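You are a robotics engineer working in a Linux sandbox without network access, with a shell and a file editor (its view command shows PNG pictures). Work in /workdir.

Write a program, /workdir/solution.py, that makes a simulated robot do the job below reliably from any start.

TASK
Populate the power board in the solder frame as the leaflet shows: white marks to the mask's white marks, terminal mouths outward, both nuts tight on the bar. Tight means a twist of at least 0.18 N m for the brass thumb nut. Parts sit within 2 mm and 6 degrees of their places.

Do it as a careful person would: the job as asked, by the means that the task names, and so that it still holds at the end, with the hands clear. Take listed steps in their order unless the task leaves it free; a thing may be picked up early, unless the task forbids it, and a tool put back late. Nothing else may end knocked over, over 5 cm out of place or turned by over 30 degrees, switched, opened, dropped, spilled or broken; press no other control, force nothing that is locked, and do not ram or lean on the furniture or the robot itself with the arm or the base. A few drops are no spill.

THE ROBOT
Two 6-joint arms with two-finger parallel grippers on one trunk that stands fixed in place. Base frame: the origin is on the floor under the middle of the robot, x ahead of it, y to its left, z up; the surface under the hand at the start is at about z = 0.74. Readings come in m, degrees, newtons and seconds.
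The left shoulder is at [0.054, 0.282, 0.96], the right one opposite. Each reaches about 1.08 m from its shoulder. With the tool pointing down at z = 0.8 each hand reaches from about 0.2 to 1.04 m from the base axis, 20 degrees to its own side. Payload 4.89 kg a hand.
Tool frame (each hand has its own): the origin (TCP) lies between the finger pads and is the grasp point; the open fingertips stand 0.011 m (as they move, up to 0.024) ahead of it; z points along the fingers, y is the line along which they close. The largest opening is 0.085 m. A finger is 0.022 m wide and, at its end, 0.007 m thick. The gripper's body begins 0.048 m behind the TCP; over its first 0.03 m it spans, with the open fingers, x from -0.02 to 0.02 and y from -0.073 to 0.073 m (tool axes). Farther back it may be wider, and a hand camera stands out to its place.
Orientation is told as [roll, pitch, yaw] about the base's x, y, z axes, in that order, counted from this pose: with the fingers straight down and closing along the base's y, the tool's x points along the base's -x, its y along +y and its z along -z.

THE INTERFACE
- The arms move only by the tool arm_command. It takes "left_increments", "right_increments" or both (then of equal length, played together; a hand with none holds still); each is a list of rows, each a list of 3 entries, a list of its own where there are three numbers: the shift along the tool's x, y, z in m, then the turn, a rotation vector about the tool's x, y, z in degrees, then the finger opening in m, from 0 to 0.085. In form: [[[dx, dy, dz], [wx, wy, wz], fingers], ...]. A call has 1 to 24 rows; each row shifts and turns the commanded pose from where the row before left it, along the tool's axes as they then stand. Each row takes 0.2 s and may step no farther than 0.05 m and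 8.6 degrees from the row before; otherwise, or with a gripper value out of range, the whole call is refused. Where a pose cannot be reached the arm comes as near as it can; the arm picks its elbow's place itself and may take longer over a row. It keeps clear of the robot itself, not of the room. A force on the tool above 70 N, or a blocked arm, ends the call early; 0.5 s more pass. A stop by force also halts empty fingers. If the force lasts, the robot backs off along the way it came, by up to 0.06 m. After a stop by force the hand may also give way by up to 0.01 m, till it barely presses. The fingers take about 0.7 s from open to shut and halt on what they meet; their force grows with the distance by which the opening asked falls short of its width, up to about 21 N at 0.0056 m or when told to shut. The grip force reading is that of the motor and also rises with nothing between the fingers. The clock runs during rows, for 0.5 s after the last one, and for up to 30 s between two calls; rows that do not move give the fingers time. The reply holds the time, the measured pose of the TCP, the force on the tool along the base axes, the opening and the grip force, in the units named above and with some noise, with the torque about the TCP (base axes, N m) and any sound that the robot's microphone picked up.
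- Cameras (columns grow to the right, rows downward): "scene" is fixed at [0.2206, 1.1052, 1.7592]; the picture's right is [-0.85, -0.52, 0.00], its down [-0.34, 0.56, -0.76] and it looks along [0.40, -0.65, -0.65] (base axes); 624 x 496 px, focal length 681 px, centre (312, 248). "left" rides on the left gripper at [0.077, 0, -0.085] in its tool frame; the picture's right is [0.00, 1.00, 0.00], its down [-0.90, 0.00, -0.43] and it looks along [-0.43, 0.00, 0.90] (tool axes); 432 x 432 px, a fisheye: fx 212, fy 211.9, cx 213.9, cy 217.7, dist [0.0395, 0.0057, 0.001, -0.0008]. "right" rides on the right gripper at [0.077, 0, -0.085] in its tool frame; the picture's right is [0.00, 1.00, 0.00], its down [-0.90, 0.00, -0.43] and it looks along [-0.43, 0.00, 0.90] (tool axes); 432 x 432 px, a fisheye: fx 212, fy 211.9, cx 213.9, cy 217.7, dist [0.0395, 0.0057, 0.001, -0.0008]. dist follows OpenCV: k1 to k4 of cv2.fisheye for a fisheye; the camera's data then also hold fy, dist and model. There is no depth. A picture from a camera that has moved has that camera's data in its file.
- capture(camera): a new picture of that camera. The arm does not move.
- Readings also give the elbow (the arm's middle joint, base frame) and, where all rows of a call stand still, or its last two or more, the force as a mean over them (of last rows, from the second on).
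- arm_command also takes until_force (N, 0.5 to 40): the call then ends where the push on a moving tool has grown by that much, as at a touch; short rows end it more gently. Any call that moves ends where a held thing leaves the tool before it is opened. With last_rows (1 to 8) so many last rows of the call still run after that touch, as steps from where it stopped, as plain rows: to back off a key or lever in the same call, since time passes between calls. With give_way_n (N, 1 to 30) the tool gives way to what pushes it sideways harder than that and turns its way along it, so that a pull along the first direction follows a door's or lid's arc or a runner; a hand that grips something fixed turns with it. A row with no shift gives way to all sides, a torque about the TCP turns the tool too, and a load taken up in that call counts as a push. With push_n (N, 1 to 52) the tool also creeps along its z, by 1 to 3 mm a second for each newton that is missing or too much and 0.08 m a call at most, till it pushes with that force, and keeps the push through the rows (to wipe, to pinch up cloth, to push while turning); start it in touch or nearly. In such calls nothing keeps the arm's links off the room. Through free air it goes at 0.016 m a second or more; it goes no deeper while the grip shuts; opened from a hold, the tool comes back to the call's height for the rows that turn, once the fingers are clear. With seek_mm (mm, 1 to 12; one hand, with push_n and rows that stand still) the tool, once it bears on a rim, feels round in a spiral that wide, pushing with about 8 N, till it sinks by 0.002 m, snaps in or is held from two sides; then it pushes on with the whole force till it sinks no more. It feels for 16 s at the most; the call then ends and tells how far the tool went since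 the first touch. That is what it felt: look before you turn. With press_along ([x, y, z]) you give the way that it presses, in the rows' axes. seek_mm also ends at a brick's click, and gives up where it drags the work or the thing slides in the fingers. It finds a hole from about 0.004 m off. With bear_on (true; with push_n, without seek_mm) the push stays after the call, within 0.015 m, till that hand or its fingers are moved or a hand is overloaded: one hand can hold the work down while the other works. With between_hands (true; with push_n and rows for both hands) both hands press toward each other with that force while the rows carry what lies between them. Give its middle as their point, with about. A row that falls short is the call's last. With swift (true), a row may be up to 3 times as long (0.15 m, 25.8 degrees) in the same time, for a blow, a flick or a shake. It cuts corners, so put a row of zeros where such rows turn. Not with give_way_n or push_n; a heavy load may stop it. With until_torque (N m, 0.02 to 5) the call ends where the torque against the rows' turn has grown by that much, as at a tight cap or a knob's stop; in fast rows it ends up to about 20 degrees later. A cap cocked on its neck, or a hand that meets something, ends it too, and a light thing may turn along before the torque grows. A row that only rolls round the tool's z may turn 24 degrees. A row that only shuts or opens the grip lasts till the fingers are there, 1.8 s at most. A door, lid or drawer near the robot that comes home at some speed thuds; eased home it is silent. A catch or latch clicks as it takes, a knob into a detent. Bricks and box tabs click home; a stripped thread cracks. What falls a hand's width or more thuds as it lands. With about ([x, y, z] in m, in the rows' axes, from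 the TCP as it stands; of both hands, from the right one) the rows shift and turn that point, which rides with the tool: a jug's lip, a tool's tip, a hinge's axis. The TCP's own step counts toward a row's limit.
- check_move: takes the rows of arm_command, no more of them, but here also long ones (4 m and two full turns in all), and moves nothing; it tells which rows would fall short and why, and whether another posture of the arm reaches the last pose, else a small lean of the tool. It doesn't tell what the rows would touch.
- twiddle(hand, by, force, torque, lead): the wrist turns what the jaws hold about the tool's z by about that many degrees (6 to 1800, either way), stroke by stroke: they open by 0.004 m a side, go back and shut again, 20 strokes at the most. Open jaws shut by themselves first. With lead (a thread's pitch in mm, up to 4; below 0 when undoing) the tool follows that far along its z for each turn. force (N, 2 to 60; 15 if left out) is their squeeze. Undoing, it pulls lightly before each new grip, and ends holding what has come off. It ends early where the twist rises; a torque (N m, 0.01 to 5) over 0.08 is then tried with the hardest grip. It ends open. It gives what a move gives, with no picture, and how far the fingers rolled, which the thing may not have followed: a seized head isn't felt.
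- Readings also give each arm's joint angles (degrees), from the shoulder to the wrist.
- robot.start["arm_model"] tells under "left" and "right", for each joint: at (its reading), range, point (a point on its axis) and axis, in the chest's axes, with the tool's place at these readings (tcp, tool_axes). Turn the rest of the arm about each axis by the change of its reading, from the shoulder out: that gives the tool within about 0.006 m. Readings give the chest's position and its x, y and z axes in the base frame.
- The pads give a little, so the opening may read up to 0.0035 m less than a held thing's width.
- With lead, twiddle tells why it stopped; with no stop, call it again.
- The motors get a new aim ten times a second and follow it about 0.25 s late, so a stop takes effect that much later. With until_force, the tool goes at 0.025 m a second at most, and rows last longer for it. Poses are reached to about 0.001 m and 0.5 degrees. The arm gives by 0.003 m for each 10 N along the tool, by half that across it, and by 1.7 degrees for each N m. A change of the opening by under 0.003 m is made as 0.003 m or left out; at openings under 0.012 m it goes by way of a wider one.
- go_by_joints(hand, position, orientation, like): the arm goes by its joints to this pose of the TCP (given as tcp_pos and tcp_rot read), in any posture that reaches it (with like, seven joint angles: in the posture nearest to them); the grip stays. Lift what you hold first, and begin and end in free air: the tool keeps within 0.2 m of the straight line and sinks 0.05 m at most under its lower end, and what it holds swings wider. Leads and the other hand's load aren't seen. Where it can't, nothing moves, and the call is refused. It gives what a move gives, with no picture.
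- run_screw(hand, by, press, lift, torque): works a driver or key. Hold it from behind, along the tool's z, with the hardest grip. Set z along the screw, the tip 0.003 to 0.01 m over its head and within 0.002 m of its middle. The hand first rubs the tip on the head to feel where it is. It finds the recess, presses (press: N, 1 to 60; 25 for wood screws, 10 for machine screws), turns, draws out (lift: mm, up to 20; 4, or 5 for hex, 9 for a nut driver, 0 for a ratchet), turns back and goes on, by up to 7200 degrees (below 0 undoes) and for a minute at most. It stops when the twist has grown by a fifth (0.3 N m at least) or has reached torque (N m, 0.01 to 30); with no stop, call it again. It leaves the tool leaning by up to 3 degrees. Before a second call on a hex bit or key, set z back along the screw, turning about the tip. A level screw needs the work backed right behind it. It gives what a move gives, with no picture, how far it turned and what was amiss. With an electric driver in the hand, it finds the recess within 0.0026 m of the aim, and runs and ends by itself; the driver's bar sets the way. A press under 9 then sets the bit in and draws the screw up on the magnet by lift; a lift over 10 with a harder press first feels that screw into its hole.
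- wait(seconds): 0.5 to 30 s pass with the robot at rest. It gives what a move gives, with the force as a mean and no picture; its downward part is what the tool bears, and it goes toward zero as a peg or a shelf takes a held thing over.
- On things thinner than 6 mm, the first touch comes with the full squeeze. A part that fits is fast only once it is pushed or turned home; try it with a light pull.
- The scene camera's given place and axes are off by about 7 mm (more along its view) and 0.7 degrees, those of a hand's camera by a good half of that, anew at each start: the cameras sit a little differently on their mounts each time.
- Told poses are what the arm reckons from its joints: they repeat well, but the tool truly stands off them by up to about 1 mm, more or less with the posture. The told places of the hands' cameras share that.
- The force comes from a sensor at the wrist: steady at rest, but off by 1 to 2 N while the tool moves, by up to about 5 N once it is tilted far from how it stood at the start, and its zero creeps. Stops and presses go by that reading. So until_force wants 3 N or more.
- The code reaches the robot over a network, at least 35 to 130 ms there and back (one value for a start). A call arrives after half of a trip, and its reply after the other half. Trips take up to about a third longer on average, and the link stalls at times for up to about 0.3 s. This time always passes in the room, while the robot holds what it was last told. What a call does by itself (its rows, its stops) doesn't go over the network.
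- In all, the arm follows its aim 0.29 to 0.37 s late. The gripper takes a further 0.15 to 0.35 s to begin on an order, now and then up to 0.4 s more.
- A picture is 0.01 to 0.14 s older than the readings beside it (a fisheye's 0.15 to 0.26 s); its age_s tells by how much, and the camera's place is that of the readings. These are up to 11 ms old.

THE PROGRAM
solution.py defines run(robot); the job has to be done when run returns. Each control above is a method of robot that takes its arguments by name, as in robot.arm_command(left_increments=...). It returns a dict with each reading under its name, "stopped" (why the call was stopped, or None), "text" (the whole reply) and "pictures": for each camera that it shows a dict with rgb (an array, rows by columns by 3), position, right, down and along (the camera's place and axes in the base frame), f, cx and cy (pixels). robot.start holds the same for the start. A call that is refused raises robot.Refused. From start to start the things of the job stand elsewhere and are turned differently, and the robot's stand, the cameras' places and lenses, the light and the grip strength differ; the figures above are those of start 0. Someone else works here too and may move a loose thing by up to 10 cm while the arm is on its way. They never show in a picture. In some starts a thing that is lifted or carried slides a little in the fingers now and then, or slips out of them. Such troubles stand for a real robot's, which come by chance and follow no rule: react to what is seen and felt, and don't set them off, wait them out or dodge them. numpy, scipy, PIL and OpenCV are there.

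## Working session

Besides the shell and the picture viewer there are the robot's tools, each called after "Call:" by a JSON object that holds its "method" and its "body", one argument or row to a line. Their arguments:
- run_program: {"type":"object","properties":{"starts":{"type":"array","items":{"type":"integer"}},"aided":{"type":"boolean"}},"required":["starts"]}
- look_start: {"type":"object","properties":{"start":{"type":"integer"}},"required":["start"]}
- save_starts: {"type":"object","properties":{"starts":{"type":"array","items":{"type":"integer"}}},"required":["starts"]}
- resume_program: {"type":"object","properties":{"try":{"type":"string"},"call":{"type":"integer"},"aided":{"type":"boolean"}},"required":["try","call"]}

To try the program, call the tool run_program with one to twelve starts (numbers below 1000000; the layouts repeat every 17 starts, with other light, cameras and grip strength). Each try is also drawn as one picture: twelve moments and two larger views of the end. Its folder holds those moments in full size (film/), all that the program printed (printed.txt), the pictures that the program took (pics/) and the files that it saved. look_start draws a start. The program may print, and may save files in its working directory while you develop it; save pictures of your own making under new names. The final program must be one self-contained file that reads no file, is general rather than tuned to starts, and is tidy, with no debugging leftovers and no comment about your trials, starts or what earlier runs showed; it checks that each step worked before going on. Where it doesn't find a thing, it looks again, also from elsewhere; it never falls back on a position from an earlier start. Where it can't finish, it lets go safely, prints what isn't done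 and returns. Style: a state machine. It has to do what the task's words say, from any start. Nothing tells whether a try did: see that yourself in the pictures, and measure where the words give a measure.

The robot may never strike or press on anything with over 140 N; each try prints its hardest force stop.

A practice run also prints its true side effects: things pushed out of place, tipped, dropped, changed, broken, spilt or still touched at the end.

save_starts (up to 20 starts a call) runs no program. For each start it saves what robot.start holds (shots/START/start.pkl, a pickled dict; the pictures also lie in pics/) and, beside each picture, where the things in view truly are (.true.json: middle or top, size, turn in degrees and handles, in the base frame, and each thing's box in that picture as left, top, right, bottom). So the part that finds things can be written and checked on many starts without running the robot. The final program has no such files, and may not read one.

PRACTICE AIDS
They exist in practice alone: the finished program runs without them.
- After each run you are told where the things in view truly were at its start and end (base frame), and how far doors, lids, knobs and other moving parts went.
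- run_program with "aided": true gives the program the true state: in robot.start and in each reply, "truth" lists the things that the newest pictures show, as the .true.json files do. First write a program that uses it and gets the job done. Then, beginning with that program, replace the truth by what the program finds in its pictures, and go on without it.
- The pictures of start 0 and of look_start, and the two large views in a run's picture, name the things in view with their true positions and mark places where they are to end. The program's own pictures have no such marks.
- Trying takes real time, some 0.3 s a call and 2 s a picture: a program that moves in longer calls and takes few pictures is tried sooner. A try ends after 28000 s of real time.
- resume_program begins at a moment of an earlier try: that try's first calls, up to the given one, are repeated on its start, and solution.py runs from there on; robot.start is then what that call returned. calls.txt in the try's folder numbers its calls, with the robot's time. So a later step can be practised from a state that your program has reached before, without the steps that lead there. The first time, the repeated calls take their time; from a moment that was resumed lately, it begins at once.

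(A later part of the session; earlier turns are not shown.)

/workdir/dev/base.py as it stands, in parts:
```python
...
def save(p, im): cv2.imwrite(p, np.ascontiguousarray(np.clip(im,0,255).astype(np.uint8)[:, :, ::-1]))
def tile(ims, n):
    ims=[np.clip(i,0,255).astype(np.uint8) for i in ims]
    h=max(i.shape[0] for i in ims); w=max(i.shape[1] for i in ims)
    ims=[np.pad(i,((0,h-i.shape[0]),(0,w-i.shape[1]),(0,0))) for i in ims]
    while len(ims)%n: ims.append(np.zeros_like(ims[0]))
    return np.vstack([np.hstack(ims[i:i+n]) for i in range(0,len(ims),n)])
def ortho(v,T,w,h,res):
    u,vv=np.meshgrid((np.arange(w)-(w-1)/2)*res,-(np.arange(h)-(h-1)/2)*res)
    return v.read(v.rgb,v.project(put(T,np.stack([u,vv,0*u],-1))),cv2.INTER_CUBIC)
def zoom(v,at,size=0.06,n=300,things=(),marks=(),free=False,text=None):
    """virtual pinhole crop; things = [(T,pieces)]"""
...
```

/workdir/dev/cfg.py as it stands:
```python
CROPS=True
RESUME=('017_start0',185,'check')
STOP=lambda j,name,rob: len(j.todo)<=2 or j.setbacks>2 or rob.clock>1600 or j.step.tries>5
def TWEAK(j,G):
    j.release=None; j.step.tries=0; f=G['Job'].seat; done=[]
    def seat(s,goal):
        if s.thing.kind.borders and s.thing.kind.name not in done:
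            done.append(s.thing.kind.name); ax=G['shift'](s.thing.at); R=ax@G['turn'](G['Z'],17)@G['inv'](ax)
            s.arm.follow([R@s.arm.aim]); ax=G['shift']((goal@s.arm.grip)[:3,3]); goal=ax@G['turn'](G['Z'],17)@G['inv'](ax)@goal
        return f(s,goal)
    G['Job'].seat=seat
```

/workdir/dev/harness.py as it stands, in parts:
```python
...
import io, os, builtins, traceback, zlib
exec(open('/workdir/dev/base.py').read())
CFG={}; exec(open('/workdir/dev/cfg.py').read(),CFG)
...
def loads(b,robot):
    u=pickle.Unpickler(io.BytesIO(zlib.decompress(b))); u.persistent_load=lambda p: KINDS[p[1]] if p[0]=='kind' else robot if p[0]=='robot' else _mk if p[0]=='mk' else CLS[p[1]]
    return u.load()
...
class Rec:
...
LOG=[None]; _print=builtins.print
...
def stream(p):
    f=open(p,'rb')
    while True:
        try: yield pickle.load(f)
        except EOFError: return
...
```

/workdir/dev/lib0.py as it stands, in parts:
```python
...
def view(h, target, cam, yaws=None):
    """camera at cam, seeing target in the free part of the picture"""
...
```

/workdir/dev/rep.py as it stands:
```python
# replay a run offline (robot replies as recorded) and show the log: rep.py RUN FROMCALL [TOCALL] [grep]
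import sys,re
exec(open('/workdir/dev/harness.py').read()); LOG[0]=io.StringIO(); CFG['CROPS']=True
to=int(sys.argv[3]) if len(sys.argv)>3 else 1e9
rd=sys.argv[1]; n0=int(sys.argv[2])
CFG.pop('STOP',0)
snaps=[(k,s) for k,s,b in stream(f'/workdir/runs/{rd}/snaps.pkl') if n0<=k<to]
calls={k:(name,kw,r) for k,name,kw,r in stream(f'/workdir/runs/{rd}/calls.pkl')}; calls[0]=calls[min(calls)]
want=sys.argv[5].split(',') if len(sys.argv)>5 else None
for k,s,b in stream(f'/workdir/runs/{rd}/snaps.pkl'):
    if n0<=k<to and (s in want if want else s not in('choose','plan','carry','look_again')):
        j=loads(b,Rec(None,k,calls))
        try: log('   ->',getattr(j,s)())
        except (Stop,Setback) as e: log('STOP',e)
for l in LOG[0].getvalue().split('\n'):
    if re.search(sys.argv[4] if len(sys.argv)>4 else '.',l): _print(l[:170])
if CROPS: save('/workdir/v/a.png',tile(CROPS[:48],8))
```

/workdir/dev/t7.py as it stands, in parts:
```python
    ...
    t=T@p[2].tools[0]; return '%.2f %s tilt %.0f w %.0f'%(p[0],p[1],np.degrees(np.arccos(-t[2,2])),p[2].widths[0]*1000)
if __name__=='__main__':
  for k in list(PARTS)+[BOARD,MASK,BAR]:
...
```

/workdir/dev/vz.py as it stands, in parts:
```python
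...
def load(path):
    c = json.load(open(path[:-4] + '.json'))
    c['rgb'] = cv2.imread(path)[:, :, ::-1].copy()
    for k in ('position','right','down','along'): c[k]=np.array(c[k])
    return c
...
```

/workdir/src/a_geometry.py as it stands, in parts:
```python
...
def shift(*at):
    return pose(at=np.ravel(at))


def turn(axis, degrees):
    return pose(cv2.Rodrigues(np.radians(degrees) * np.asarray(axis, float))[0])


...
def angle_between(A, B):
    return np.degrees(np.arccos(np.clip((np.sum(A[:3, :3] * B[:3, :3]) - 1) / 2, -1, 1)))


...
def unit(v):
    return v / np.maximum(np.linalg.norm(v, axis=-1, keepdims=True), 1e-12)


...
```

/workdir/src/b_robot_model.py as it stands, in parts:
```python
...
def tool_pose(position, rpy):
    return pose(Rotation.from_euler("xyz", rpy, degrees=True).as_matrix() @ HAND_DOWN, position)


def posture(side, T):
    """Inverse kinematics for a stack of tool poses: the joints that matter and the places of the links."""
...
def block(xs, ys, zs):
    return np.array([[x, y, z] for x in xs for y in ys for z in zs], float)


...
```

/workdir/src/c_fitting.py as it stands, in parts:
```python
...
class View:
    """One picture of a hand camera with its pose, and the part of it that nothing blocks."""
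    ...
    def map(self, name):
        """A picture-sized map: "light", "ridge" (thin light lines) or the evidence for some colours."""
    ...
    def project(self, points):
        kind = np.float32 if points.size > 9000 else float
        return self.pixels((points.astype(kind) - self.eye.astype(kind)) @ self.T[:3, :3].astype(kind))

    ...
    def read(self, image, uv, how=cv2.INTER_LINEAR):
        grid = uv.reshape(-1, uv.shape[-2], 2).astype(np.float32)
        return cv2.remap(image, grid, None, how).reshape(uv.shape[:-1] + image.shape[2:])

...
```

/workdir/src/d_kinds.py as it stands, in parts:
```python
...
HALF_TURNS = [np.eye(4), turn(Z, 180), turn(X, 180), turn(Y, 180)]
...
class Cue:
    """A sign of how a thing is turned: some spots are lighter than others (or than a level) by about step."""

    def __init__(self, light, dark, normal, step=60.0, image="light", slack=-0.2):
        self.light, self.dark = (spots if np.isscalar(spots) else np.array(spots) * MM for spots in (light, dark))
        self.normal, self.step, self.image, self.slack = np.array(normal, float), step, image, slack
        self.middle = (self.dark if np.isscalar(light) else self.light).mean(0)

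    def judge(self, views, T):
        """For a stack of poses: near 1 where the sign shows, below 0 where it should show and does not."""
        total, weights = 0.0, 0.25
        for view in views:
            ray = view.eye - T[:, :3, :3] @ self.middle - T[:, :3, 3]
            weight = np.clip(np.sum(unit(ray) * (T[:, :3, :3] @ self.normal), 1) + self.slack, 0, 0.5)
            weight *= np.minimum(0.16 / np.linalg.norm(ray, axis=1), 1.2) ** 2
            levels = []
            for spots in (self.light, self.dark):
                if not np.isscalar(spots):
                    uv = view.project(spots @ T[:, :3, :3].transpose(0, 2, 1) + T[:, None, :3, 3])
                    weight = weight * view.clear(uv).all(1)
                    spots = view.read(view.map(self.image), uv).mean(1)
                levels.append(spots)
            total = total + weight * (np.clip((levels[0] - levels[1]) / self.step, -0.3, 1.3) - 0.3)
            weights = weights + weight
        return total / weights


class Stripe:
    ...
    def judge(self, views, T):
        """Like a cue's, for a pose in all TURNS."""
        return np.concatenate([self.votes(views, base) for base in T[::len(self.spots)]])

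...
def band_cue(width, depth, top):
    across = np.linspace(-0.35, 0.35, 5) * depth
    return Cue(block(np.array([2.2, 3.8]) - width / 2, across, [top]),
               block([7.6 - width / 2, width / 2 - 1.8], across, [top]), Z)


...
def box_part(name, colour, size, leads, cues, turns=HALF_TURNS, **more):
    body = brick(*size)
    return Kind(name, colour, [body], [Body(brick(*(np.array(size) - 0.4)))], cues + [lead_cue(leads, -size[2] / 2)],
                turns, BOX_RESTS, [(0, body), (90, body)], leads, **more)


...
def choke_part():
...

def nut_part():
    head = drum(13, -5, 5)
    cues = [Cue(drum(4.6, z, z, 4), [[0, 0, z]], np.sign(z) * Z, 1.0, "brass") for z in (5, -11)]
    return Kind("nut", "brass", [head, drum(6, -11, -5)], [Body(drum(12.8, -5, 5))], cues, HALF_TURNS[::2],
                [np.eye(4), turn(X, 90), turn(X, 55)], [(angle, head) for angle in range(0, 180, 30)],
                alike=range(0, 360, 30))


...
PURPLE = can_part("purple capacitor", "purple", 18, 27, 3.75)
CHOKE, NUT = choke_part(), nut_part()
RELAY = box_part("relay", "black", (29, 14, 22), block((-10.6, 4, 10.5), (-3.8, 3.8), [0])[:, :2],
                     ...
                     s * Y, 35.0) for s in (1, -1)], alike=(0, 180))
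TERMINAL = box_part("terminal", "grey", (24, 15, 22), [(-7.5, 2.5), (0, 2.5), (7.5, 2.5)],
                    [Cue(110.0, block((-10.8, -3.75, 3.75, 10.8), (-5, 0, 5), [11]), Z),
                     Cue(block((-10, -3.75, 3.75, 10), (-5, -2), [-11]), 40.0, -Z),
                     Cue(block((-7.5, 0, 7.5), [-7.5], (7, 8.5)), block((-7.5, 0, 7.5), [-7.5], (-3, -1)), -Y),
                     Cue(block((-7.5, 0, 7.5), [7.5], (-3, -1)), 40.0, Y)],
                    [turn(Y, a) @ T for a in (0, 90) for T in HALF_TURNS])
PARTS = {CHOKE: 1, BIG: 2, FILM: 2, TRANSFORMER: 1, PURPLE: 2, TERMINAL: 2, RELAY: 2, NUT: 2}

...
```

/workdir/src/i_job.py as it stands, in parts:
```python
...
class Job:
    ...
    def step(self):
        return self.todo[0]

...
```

```bash
cd /workdir && cat src/c_fitting.py
```

```text
# ---------------------------------------------------------------- pictures and outline fitting


def hull_order(points):
    return cv2.convexHull(np.asarray(points, np.float32), returnPoints=False).ravel()


def along_loop(corners, step, trim=0.0):
    """Evenly spread points on a closed line, and the line's direction at each."""
    span = np.roll(corners, -1, 0) - corners
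    length = np.linalg.norm(span, axis=1)
    ends = np.cumsum(length)
    s = np.arange(step / 2, ends[-1], step)
    k = np.searchsorted(ends, s)
    rest = ends[k] - s
    keep = (length[k] < 4 * trim) | (np.minimum(rest, length[k] - rest) >= trim)
    way = unit(span[k])
    return (corners[k] + way * (length[k] - rest)[:, None])[keep], way[keep]


def hull_seen_from(corners, eye):
    """The corners of a convex body that make up its outline, in order."""
    ahead = unit(corners.mean(0) - eye)
    side = unit(np.cross(ahead, [0.6, 0.48, 0.64] if abs(ahead @ [0.6, 0.48, 0.64]) < 0.9 else X))
    ray = corners - eye
    depth = np.maximum(ray @ ahead, 1e-3)
    return corners[hull_order(1000 * np.c_[ray @ side, ray @ np.cross(ahead, side)] / depth[:, None])]


class Body:
    """A convex body, told by its corners; its edges in a picture are its outline."""

    def __init__(self, corners, tone=None, step=0.8):
        self.corners, self.tone, self.step = corners * MM, tone, step * MM

    def edges(self, eye):
        points, way = along_loop(hull_seen_from(self.corners, eye), self.step, 1.2 * MM)
        outward = unit(np.cross(way, points - eye))
        return points, way, outward * np.sign(np.sum(outward * (points - self.corners.mean(0)), 1))[:, None]


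class Rim:
    """The edge of a plate or of a hole in it; levels are the (outward step, height) of its profile."""

    def __init__(self, outline, levels, tone, hole=False, step=2.5):
        self.points, self.way = along_loop(np.c_[outline, np.zeros(len(outline))] * MM, step * MM, 1.2 * MM)
        self.outward = np.cross(self.way, Z) * (-1 if hole else 1)
        self.levels, self.tone = np.array(levels, float) * MM, tone

    def edges(self, eye):
        ray = eye - self.points - self.levels[0, 1] * Z
        slope = np.sum(ray * self.outward, 1) / np.maximum(ray[:, 2], 1e-3)
        level = self.levels[np.argmax(self.levels[:, 0] - slope[:, None] * self.levels[:, 1], 1)]
        return self.points + self.outward * level[:, :1] + Z * level[:, 1:], self.way, self.outward


def oblong(width, depth, at=(0, 0)):
    return np.array([[-1, -1], [1, -1], [1, 1], [-1, 1]]) * [width / 2, depth / 2] + at


def circle(diameter, at=(0, 0)):
    return around(np.arange(0, 360, 7.5))[:, :2] * diameter / 2 + at


TABLE_COLOUR = np.array([190.0, 190.0, 169.0])


def all_of(*terms):
    return np.clip(np.minimum.reduce(terms), -1, 1)


def colour_evidence(rgb, name):
    """From -1 to 1: how surely each pixel of a balanced picture has the named colour."""
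    r, g, b = np.moveaxis(rgb + 10, -1, 0)
    warm, cool, light = np.log(r / g), np.log(b / g), np.maximum(np.maximum(r, g), b) - 10
    rules = dict(
        table=lambda: all_of((0.075 - np.hypot(warm, cool + 0.115)) / 0.025, (light - 80) / 20),
        white=lambda: all_of((0.13 - abs(warm)) / 0.04, (0.11 - abs(cool - 0.05)) / 0.03, (light - 110) / 25),
        grey=lambda: all_of((0.13 - abs(cool - warm - 0.14)) / 0.06, (0.11 - abs(warm + 0.06)) / 0.04,
                            (light - 50) / 25),
        black=lambda: all_of((92 - light) / 25, (0.5 - abs(warm)) / 0.15, (0.6 - abs(cool)) / 0.15),
        slate=lambda: all_of((135 - light) / 25, (0.45 - abs(warm)) / 0.1, (0.25 - abs(cool - 0.15)) / 0.08),
        red=lambda: all_of((warm - 0.52) / 0.15, (cool + 0.45) / 0.15, (0.3 - cool) / 0.15),
        pink=lambda: all_of((0.17 - abs(warm - 0.29)) / 0.06, (0.13 - abs(cool - 0.09)) / 0.05, (light - 110) / 25),
        purple=lambda: all_of((cool - 0.3) / 0.12, (warm - 0.02) / 0.1, (light - 45) / 20),
        blue=lambda: all_of((cool - 0.2) / 0.08, (-0.17 - warm) / 0.12, (light - 70) / 20),
        green=lambda: all_of((-0.22 - warm) / 0.12, (0.08 - cool) / 0.08, (light - 55) / 20),
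        orange=lambda: all_of((warm - 0.2) / 0.08, (-0.25 - cool) / 0.12, (cool + 0.35 + 2.2 * warm) / 0.2),
        brass=lambda: all_of((-0.28 - 2.4 * abs(warm - 0.12) - cool) / 0.15, (light - 55) / 20))
    return np.maximum.reduce([rules[word]() for word in name.split()]).astype(np.float32)


class View:
    """One picture of a hand camera with its pose, and the part of it that nothing blocks."""

    def __init__(self, picture, mount=np.eye(4)):
        self.rgb = picture["rgb"].astype(np.float32)
        self.maps = {}
        u, _, vt = np.linalg.svd(np.array([picture[k] for k in ("right", "down", "along")], float).T)
        self.told = pose(u @ vt, picture["position"])
        self.focal = float(picture["f"]), float(picture["fy"])
        self.middle = float(picture["cx"]), float(picture["cy"])
        self.bend = [float(k) for k in picture["dist"]]
        self.free = np.zeros(self.rgb.shape[:2], np.uint8)
        cv2.circle(self.free, tuple(np.round(self.middle).astype(int)), int(self.focal[0] * 1.08), 1, -1)
        self.free[:4] = self.free[-4:] = self.free[:, :4] = self.free[:, -4:] = 0
        self.mount(mount)

    def mount(self, correction):
        self.T = self.told @ correction
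        self.eye = self.T[:3, 3]

    def moved(self, step):
        """The same picture, as if the camera had been carried along by this step."""
        other = copy.copy(self)
        other.told = step @ self.told
        other.mount(inv(self.told) @ self.T)
        return other

    def table_tint(self, start, widths):
        """The logs of the table's red and blue over its green, and its green, as this camera shows them."""
        sample = cv2.blur(self.rgb, (3, 3))[::4, ::4][self.free[::4, ::4] > 0]
        sample = sample[sample.min(1) > 70]
        tint, found, green = np.log(sample[:, ::2] / sample[:, 1:2]), start, 185.0
        for width in widths:
            near = np.linalg.norm(tint - found, axis=1) < width
            if near.sum() > 400:
                found, green = np.median(tint[near], 0), np.median(sample[near, 1])
        return found, green

    def balance(self, cast):
        """Scale the colours so that the table gets its standard colour."""
        green = self.table_tint(cast, (0.04, 0.03))[1]
        self.rgb *= (TABLE_COLOUR / green / np.exp([cast[0], 0, cast[1]])).astype(np.float32)

    def map(self, name):
        """A picture-sized map: "light", "ridge" (thin light lines) or the evidence for some colours."""
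        if name not in self.maps:
            if name == "light":
                self.maps[name] = self.rgb.min(2)
            elif name == "ridge":
                thin = cv2.morphologyEx(self.map("light"), cv2.MORPH_TOPHAT, np.ones((5, 5), np.uint8))
                self.maps[name] = cv2.dilate(thin, cv2.getStructuringElement(cv2.MORPH_CROSS, (3, 3)))
            else:
                self.maps[name] = colour_evidence(cv2.GaussianBlur(self.rgb, (0, 0), 0.6), name)
            for old in list(self.maps)[:-5]:
                del self.maps[old]
        return self.maps[name]

    def pixels(self, Q):
        """Where points given in the camera's frame show."""
        x, y = Q[..., 0], Q[..., 1]
        r = np.sqrt(x * x + y * y) + 1e-12
        off = np.minimum(np.arctan2(r, Q[..., 2]), 1.9)
        t, (k1, k2, k3, k4) = off * off, self.bend
        scale = off * (1 + t * (k1 + t * (k2 + t * (k3 + t * k4)))) / r
        return np.stack([x * scale * self.focal[0] + self.middle[0], y * scale * self.focal[1] + self.middle[1]], -1)

    def project(self, points):
        kind = np.float32 if points.size > 9000 else float
        return self.pixels((points.astype(kind) - self.eye.astype(kind)) @ self.T[:3, :3].astype(kind))

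    def without(self, bodies, margin=2):
        """The same view with the pixels of these convex bodies marked as blocked."""
        other = copy.copy(self)
        other.free = self.free.copy()
        for corners in bodies:
            if put(inv(self.T), corners)[:, 2].max() > 0.005:
                rim = self.project(along_loop(hull_seen_from(corners, self.eye), 1.5 * MM)[0])
                rim = [np.round(rim * 8).astype(np.int32)]
                cv2.fillPoly(other.free, rim, 0, shift=3)
                cv2.polylines(other.free, rim, True, 0, 2 * margin + 1, shift=3)
        return other

    def read(self, image, uv, how=cv2.INTER_LINEAR):
        grid = uv.reshape(-1, uv.shape[-2], 2).astype(np.float32)
        return cv2.remap(image, grid, None, how).reshape(uv.shape[:-1] + image.shape[2:])

    def clear(self, uv):
        return self.read(self.free, uv, cv2.INTER_NEAREST) > 0

    def find_edges(self, T, piece, reach):
        """Search across each model edge for the picture's edge: (points, normals, offsets, number sought)."""
        points, way, outward = piece.edges(put(inv(T), self.eye))
        if not len(points):
            return points, np.zeros((0, 2)), np.zeros(0), 0
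        uv = self.project(put(T, points))
        along = unit(self.project(put(T, points + 1e-4 * way)) - uv)
        normal = along[:, ::-1] * [1, -1]
        normal *= np.sign(np.sum(normal * (self.project(put(T, points + 1e-4 * outward)) - uv), 1))[:, None]
        s = np.arange(-reach - 1, reach + 1.01, 0.5)
        line = uv[:, None] + s[:, None] * normal[:, None]
        colours = sum(self.read(self.rgb, line + k * along[:, None], cv2.INTER_CUBIC) for k in (-1, 0, 1)) / 3
        change = colours[:, :-2] - colours[:, 2:]
        rise = np.linalg.norm(change, axis=2) if piece.tone is None else change @ unit(np.array(piece.tone))
        inner = rise[:, 1:-1]
        peaks = inner * (inner >= rise[:, :-2]) * (inner >= rise[:, 2:]) * self.clear(line)[:, 2:-2]
        best = np.argmax(peaks * np.exp(-0.7 * (s[2:-2] / reach) ** 2), 1)
        rows = np.arange(len(best))
        a, b, c = rise[rows, best], rise[rows, best + 1], rise[rows, best + 2]
        offset = s[best + 2] + 0.25 * np.clip((a - c) / np.minimum(a - 2 * b + c, -1e-6), -1, 1)
        seen = self.clear(uv)
        ok = seen & (peaks[rows, best] > 7)
        return points[ok], normal[ok], (np.sum(normal * uv, 1) + offset)[ok], int(seen.sum())


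def fit_outline(views, pieces, place, spread, reaches_px=(5, 3, 2, 1.5), mount=None):
    """Fit parameters so that the model's edges meet the pictures' edges.

    place(x, k) is the model's pose for view k and spread the prior deviation of each parameter;
    mount(x), if given, is the camera's correction. Returns x and the share of edge points that agree.
    """
    spread = np.asarray(spread, float)
    x, share = np.zeros(len(spread)), 0.0

    def camera(view, x):
        return view.T if mount is None else view.told @ mount(x)

    def misfit(x):
        return np.concatenate([np.sum(view.pixels(put(inv(camera(view, x)) @ place(x, k), points)) * normal, 1) - level
                               for k, (view, (points, normal, level)) in enumerate(zip(views, found))])

    for reach in reaches_px:
        found, sought = [], 0
        for k, view in enumerate(views):
            T = view.T @ inv(camera(view, x)) @ place(x, k)
            hits = [view.find_edges(T, piece, reach) for piece in pieces]
            found.append([np.concatenate([hit[i] for hit in hits]) for i in range(3)])
            sought += sum(hit[3] for hit in hits)
        r = misfit(x)
        if len(r) < 8:
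            return x, 0.0
        slope = np.stack([(misfit(x + 1e-5 * e) - r) / 1e-5 for e in np.eye(len(x))], 1)
        step = np.zeros(len(x))
        for width in np.geomspace(0.6 * reach, max(0.2 * reach, 0.4), 8):
            weight = 0.7 / (1 + ((r + slope @ step) / width) ** 2) ** 2 / width ** 2
            step = -np.linalg.solve(slope.T @ (weight[:, None] * slope) + np.diag(spread ** -2.0),
                                    slope.T @ (weight * r) + x * spread ** -2.0)
        x = x + step
        share = np.sum(abs(misfit(x)) < 0.7) / max(sought, 1)
    return x, share
```

```bash
cd /workdir && python3 dev/rep.py 019_start0 567 770 'fit_grip|sits|identify' && python3 - <<'E'
exec(open('/workdir/dev/harness.py').read())
for k,name,kw,r in stream('/workdir/runs/019_start0/calls.pkl'):
    if k in(597,599,600):
        T=tool_pose(r['left_tcp_pos'],r['left_tcp_rot']); q=posture('left',T)
        _print(k,r['left_joint angles'],r['left_elbow'],{a:np.round(b,3) for a,b in q.items()})
E
```

```text
    identify grey [ 716. -344.] terminal@[ 718. -345.  747.] z[ 0.99 -0.1   0.01] x[0.1  0.99 0.  ] m1.80 s1.3
    fit_grip right 1 share 1.00 move [-1.   0.1  0.2] [ 0.2  1.1 -0.3] off [0. 0. 0.] gap 24.1
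    fit_grip right 2 share 1.00 move [-0.1  0.  -0. ] [ 0. -0. -0.] off [0.  0.5 0.5] gap 24.1
    fit_grip left 2 share 0.99 move [0.2 0.  1. ] [90.  -1.2  0.6] off [-0.2  0.4 -0.4] gap 24.1
    fit_grip left 1 share 0.85 move [-0.  -0.7  0.4] [   8.8  125.3 -124. ] off [0. 0. 0.] gap 24.1
    identify grey [694. 170.] terminal@[695. 170. 747.] z[ 1.   -0.08 -0.  ] x[ 0.08  1.   -0.  ] m1.82 s0.9
    fit_grip right 1 share 1.00 move [-0.2  0.  -0.2] [ 0.  -0.2 -0. ] off [0. 0. 0.] gap 24.1
    fit_grip right 2 share 1.00 move [-0.   0.   0.1] [-0.   0.2 -0. ] off [-0.  -0.3 -0.8] gap 24.1
    fit_grip left 2 share 0.91 move [-1.1  0.   0.3] [ 0.  -0.1  0.2] off [-0.3 -0.5  0.9] gap 24.1
    fit_grip left 1 share 0.96 move [-0. -0. -0.] [  -0.2    0.  -180. ] off [0. 0. 0.] gap 24.1
    sits 3 2.8mm 179.5deg [ -2.7 179.5  -0.6] [ 0.5 -0.5  2.8] s0.62
    fit_grip right 1 share 0.70 move [ 0.9 -0.2  1.9] [  65.1 -126.3  107.3] off [0. 0. 0.] gap 24.1
    fit_grip right 2 share 0.57 move [ 0.8 -0.6 -0.6] [ 0.1  0.6 -0. ] off [-0.5 -0.4  0.3] gap 24.1
    fit_grip right 2 share 0.75 move [-1.6  0.1  1. ] [-0.  14.1 -0.4] off [-0.6 -2.3 -0.3] gap 24.1
    fit_grip right 2 share 0.77 move [ 0.3 -0.1 -0.8] [ 0.1 -2.3  0.3] off [-0.6 -0.3  0.1] gap 24.1
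    fit_grip left 2 share 0.82 move [-0.  0.  0.] [ 0. -0.  0.] off [ 1.2  0.  -0.6] gap 15.2
    fit_grip left 1 share 0.97 move [-0. -0. -0.] [126.9  -0.  127.7] off [0. 0. 0.] gap 15.2
    fit_grip left 2 share 0.82 move [ 0.1 -0.   0.1] [-0.  90.1  0. ] off [ 0.2  0.4 -0.7] gap 15.2
    fit_grip left 1 share 0.97 move [-0. -0. -0.] [-0. -0.  0.] off [0. 0. 0.] gap 15.2
    identify grey [698. -10.] terminal@[701. -10. 752.] z[ 0. -0. -1.] x[ 1.   -0.02  0.  ] m1.62 s0.0
    fit_grip right 1 share 1.00 move [-0.1 -0.  -0.1] [ 0.  -0.2  0. ] off [0. 0. 0.] gap 15.2
    fit_grip right 2 share 1.00 move [-0.6 -0.   0.5] [-0.3 -5.2  0. ] off [ 0.2  0.  -0.3] gap 15.2
    fit_grip left 2 share 0.94 move [-0.1 -0.  -0.1] [ -0.5  -0.  180. ] off [-0.  -0.  -0.2] gap 24.1
    fit_grip left 1 share 0.98 move [-0.1 -0.  -0. ] [ 0.  -0.2 -0. ] off [0. 0. 0.] gap 24.1
597 [23.1, 45.5, 0.0, 69.4, 113.9, 89.9, 22.9] [0.3359, 0.2949, 1.2581] {'spare': np.float64(0.145), 'swing': np.float64(-0.167), 'nod': np.float64(-0.907), 'roll': np.float64(22.976), 'centre': array([ 0.706, -0.001,  1.091]), 'wrist': array([0.614, 0.038, 1.093]), 'elbow': array([0.339, 0.301, 1.258]), 'across': array([0.392, 0.92 , 0.   ])}
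599 [4.9, 61.8, 0.0, 95.6, 239.7, 29.8, -79.3] [0.4319, 0.3811, 1.1612] {'spare': np.float64(0.268), 'swing': np.float64(-60.097), 'nod': np.float64(82.327), 'roll': np.float64(-79.222), 'centre': array([0.585, 0.24 , 0.898]), 'wrist': array([0.572, 0.241, 0.799]), 'elbow': array([0.433, 0.387, 1.161]), 'across': array([0.087, 0.996, 0.   ])}
600 [4.7, 62.2, 0.0, 95.8, 241.3, 28.0, -80.5] [0.434, 0.382, 1.1581] {'spare': np.float64(0.268), 'swing': np.float64(-62.054), 'nod': np.float64(83.199), 'roll': np.float64(-80.59), 'centre': array([0.582, 0.243, 0.894]), 'wrist': array([0.571, 0.244, 0.795]), 'elbow': array([0.435, 0.389, 1.158]), 'across': array([0.081, 0.997, 0.   ])}
```

View /workdir/v/a.png

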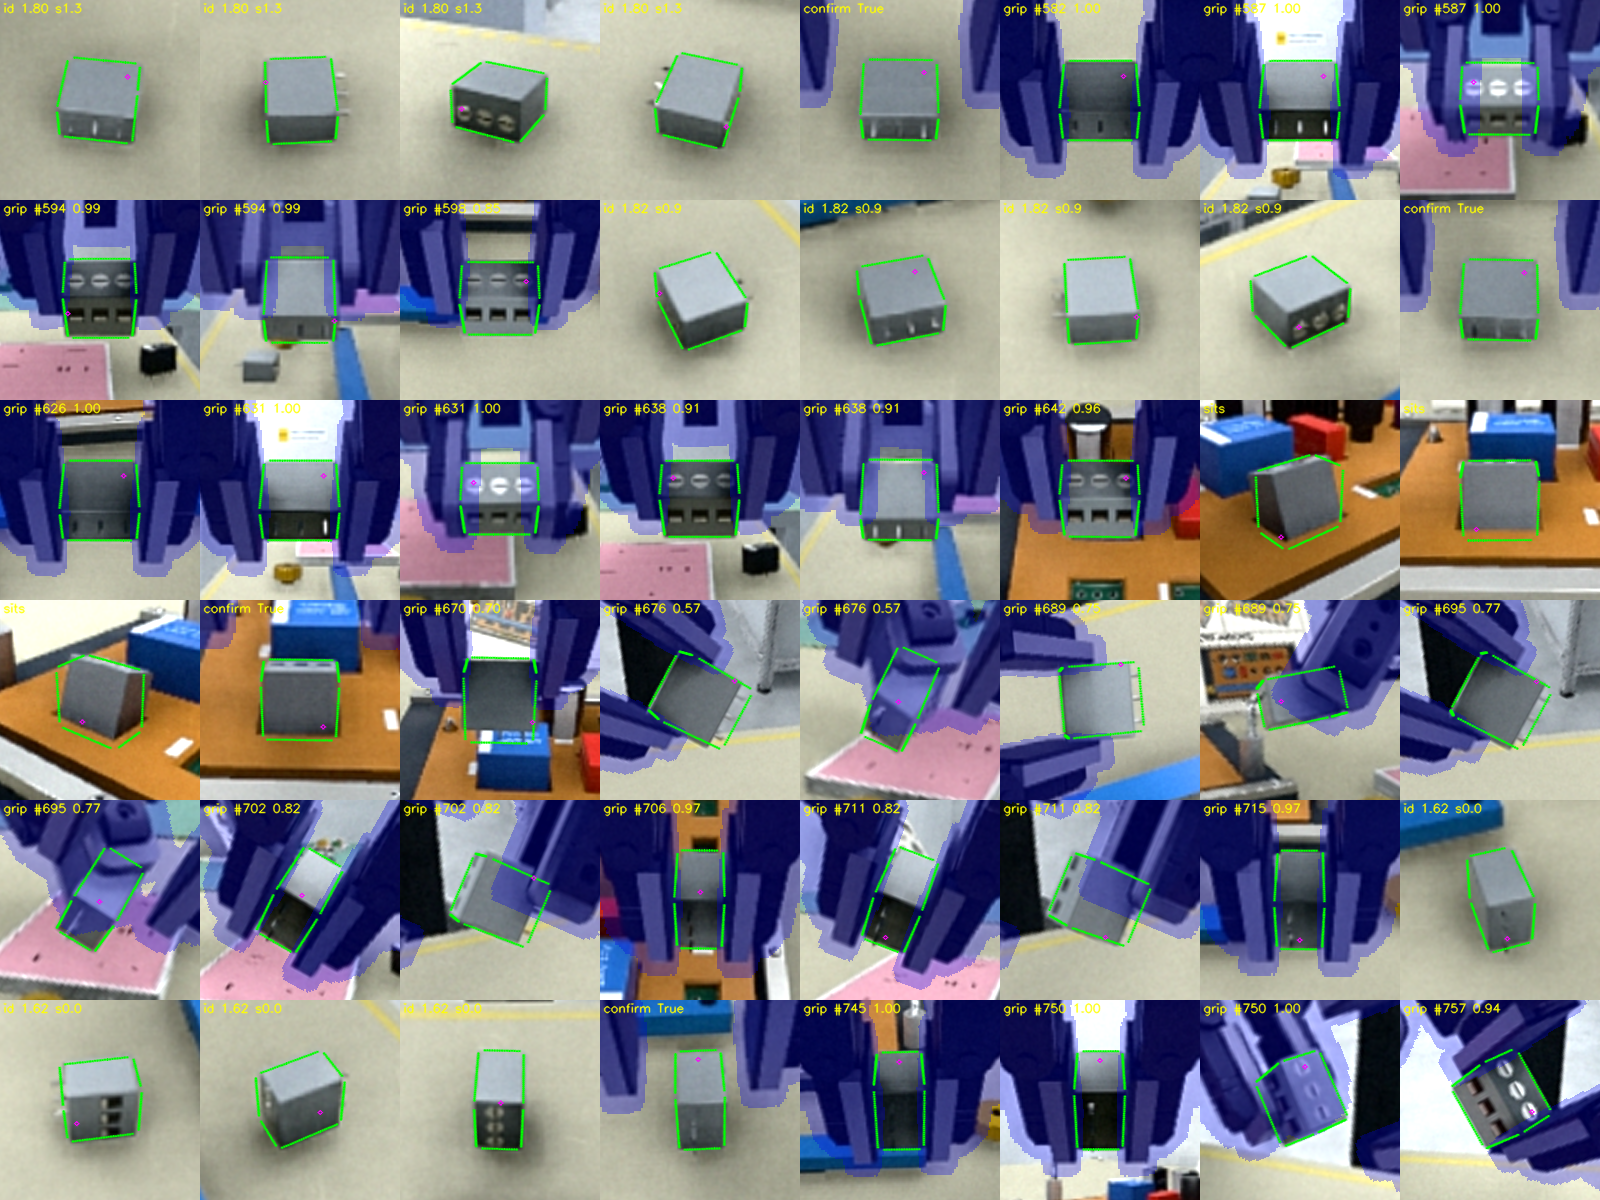

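```bash
cd /workdir && cat runs/01[5789]_start0/log.txt | grep -oE "\] [a-z][a-z ,]+" | sort | uniq -c | sort -rn | head; cat > dev/t11.py <<'E'
# collect (views,T) for terminal orient calls in a run
import sys
exec(open('/workdir/dev/harness.py').read()); LOG[0]=io.StringIO(); CFG.pop('STOP',0)
rd='019_start0'; calls={k:(name,kw,r) for k,name,kw,r in stream(f'/workdir/runs/{rd}/calls.pkl')}; calls[0]=calls[min(calls)]
OUT=[]; _o=orient
def orient(kind,T,views,trust=0.0):
    r=_o(kind,T,views,trust)
    if kind is TERMINAL:
        vs=[]
        for v in views: v=copy.copy(v); v.arm=None; v.maps={}; vs.append(v.__dict__)
        OUT.append((cur,r[0],vs))
    return r
for k,s,b in stream(f'/workdir/runs/{rd}/snaps.pkl'):
    if 567<=k and s not in('choose','plan','carry','look_again'):
        j=loads(b,Rec(None,k,calls)); cur=(k,s)
        try: getattr(j,s)()
        except (Stop,Setback) as e: pass
for c,T,vs in OUT:
    for v in vs: v['rgb']=v['rgb'].astype(np.float16)
pickle.dump(OUT,open('/workdir/dev/term.pkl','wb')); _print([(i,o[0],len(o[2])) for i,o in enumerate(OUT)])
E
python3 dev/t11.py; cat > dev/t12.py <<'E'
exec(open('/workdir/dev/base.py').read())
def mk(d):
    v=View.__new__(View); v.__dict__=dict(d); v.rgb=v.rgb.astype(np.float32); return v
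D=[(c,T,[mk(d) for d in vs]) for c,T,vs in pickle.load(open('/workdir/dev/term.pkl','rb'))]
FACES=dict(top=shift(0,0,.011),front=shift(0,-.0075,0)@turn(X,90),back=shift(0,.0075,0)@turn(X,-90),bot=shift(0,0,-.011)@turn(X,180))
if __name__=='__main__':
  ims=[]
  for i,(c,T,vs) in enumerate(D):
    for v in vs:
        for n,F in FACES.items():
            P=T@F
            if unit(v.eye-P[:3,3])@P[:3,2]>.55 and n in('top','front'):
                im=np.clip(ortho(v,P,150,150,.0002),0,255).astype(np.uint8).copy(); cv2.putText(im,f'{i} {n}',(2,10),0,.4,(255,255,0)); 
                for k in range(0,150,25): im[k,:4]=im[:4,k]=(255,0,0)
                ims.append(im)
  save('/workdir/v/a.png',tile(ims[:40],10))
E
python3 dev/t12.py
```

```text
     90 ] off 
     90 ] gap 
     68 ] yaw 
     39 ] row 
     24 ] spot 
     24 ] merit 
     18 ] tilt 
     15 ] terminal
     10 ] relay
     10 ] purple capacitor
[(0, (567, 'look'), 4), (1, (575, 'pick'), 1), (2, (582, 'hand_over'), 2), (3, (582, 'hand_over'), 2), (4, (596, 'put_aside'), 1), (5, (610, 'look'), 4), (6, (619, 'pick'), 1), (7, (626, 'hand_over'), 2), (8, (626, 'hand_over'), 2), (9, (640, 'put_in'), 1), (10, (648, 'check'), 3), (11, (654, 'look'), 4), (12, (663, 'pick'), 1), (13, (670, 'hand_over'), 2), (14, (682, 'inspect'), 2), (15, (690, 'hand_over'), 2), (16, (690, 'hand_over'), 2), (17, (704, 'put_in'), 1), (18, (706, 'hand_over'), 2), (19, (713, 'put_aside'), 1), (20, (719, 'look'), 4), (21, (719, 'look'), 6), (22, (719, 'look'), 8), (23, (738, 'pick'), 1), (24, (745, 'hand_over'), 2), (25, (745, 'hand_over'), 2), (26, (759, 'put_aside'), 1)]
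```

View /workdir/v/a.png

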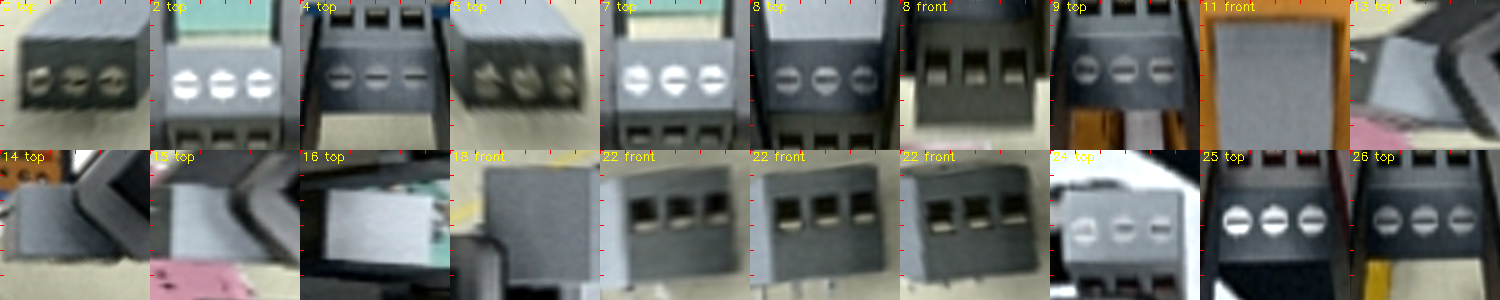

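```bash
cd /workdir && python3 - <<'E'
import re
def sub(f,a,b,n=1):
    s=open(f).read(); assert s.count(a)>=1,(f,a); open(f,'w').write(s.replace(a,b) if n==0 else s.replace(a,b,n))
f='src/d_kinds.py'
sub(f,'''    """A sign of how a thing is turned: some spots are lighter than others (or than a level) by about step."""

    def __init__(self, light, dark, normal, step=60.0, image="light", slack=-0.2):
        self.light, self.dark = (spots if np.isscalar(spots) else np.array(spots) * MM for spots in (light, dark))
        self.normal, self.step, self.image, self.slack = np.array(normal, float), step, image, slack
        self.middle = (self.dark if np.isscalar(light) else self.light).mean(0)
''','''    """A sign of how a thing is turned: some spots are lighter than others by about step (below 0: are not)."""

    def __init__(self, light, dark, normal, step=60.0, image="light", slack=-0.2):
        self.light, self.dark = np.array(light) * MM, np.array(dark) * MM
        self.normal, self.step, self.image, self.slack = np.array(normal, float), step, image, slack
        self.middle = self.light.mean(0)
''')
sub(f,'''                if not np.isscalar(spots):
                    uv = view.project(spots @ T[:, :3, :3].transpose(0, 2, 1) + T[:, None, :3, 3])
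                    weight = weight * view.clear(uv).all(1)
                    spots = view.read(view.map(self.image), uv).mean(1)
                levels.append(spots)
            total = total + weight * (np.clip((levels[0] - levels[1]) / self.step, -0.3, 1.3) - 0.3)
''','''                uv = view.project(spots @ T[:, :3, :3].transpose(0, 2, 1) + T[:, None, :3, 3])
                clear = view.clear(uv)
                weight = weight * np.clip(2 * clear.mean(1) - 1, 0, 1)
                levels.append(np.sum(view.read(view.map(self.image), uv) * clear, 1) / np.maximum(clear.sum(1), 1))
            rise = (levels[0] - levels[1]) / self.step
            total = total + weight * (np.clip(rise if self.step > 0 else 0.8 - abs(rise), -0.3, 1.3) - 0.3)
''')
sub(f,'''               block([7.6 - width / 2, width / 2 - 1.8], across, [top]), Z)''','''               block([7.6 - width / 2, width / 2 - 1.8], across, [top]), Z, 0.7, "shade")''')
s=open(f).read(); a=s.index('TERMINAL = box_part'); b=s.index('PARTS = {')
s=s[:a]+s[b:]
s=s.replace('''def nut_part():''','''def terminal_part():
    poles = np.array([-7.5, 0, 7.5])
    cues = [Cue(block(poles, (-1.6, 1.6), [11]), np.vstack([block(poles, (-4.8, 4.8), [11]),
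                block((-3.75, 3.75), (-2.6, 2.6), [11])]), Z, 0.25, "shade")]
    cues += [Cue(block(poles, [7.5 * side], (-4, 8)), block(poles, [7.5 * side], (2, 3.5)), side * Y, -0.5 * side, "shade")
             for side in (1, -1)]
    return box_part("terminal", "grey", (24, 15, 22), [(x, 2.5) for x in poles], cues,
                    [turn(Y, a) @ T for a in (0, 90) for T in HALF_TURNS])


def nut_part():''').replace('CHOKE, NUT = choke_part(), nut_part()','CHOKE, TERMINAL, NUT = choke_part(), terminal_part(), nut_part()')
open(f,'w').write(s)
f='src/c_fitting.py'
sub(f,'''        """A picture-sized map: "light", "ridge" (thin light lines) or the evidence for some colours."""''','''        """A picture-sized map: "light", its log "shade", "ridge" (thin light lines) or the evidence for colours."""''')
sub(f,'''            elif name == "ridge":''','''            elif name == "shade":
                self.maps[name] = np.log(self.map("light") + 15)
            elif name == "ridge":''')
E
cat > dev/t13.py <<'E'
__name__='x'; exec(open('/workdir/dev/t12.py').read())
ims=[]
for i,(c,T,vs) in enumerate(D):
    P,lead=orient(TERMINAL,T,vs); poses=P@TERMINAL.turns
    print(i,c[1],'%.2f'%lead,'same' if angle_between(P,T)<5 else 'flip',np.array([cue.judge(vs,poses)[0] for cue in TERMINAL.cues]).round(2))
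    for v in vs[:2]: ims.append(zoom(v,P[:3,3],.05,130,[],put(P,[[0,-.0075,.0025],[0,0,.011],[0,0,.0112],[.001,0,.011]]),False,'%d %.2f'%(i,lead)))
save('/workdir/v/a.png',tile(ims,12))
E
python3 dev/t13.py
```

```text
0 look 0.89 same [0.43 0.41 0.   0.71]
1 pick 0.00 flip [0.   0.26 0.   0.  ]
2 hand_over 0.27 flip [0.71 0.34 0.   0.  ]
3 hand_over 1.07 flip [ 0.74  0.    0.67 -0.06]
4 put_aside 0.92 flip [0.69 0.   0.55 0.  ]
5 look 0.87 same [0.6  0.42 0.   0.59]
6 pick 0.06 flip [0.   0.29 0.   0.  ]
7 hand_over 0.26 flip [0.7  0.32 0.   0.  ]
8 hand_over 1.41 same [0.57 0.   0.69 0.69]
9 put_in 0.79 flip [0.45 0.   0.69 0.  ]
10 check 0.22 same [ 0.    0.27  0.   -0.15]
11 look 0.53 flip [ 0.    0.32  0.66 -0.22]
12 pick 0.20 same [0.   0.28 0.   0.  ]
13 hand_over 0.01 same [0.   0.32 0.   0.  ]
14 inspect 0.04 flip [0.   0.34 0.   0.  ]
15 hand_over 0.02 flip [0.   0.29 0.   0.  ]
16 hand_over 0.08 flip [0.06 0.   0.   0.12]
17 put_in 0.35 same [0.   0.   0.   0.35]
18 hand_over 0.82 flip [0.27 0.   0.   0.52]
19 put_aside 0.15 flip [0.   0.   0.   0.08]
20 look 1.36 flip [ 0.5   0.27  0.6  -0.1 ]
21 look 1.50 flip [ 0.37  0.27  0.86 -0.18]
22 look 1.77 same [ 0.37  0.37  0.86 -0.06]
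23 pick 0.00 flip [0.17 0.   0.   0.  ]
24 hand_over 0.00 flip [0.68 0.   0.   0.  ]
25 hand_over 1.10 flip [0.74 0.   0.69 0.  ]
26 put_aside 1.09 flip [0.74 0.   0.68 0.  ]
```

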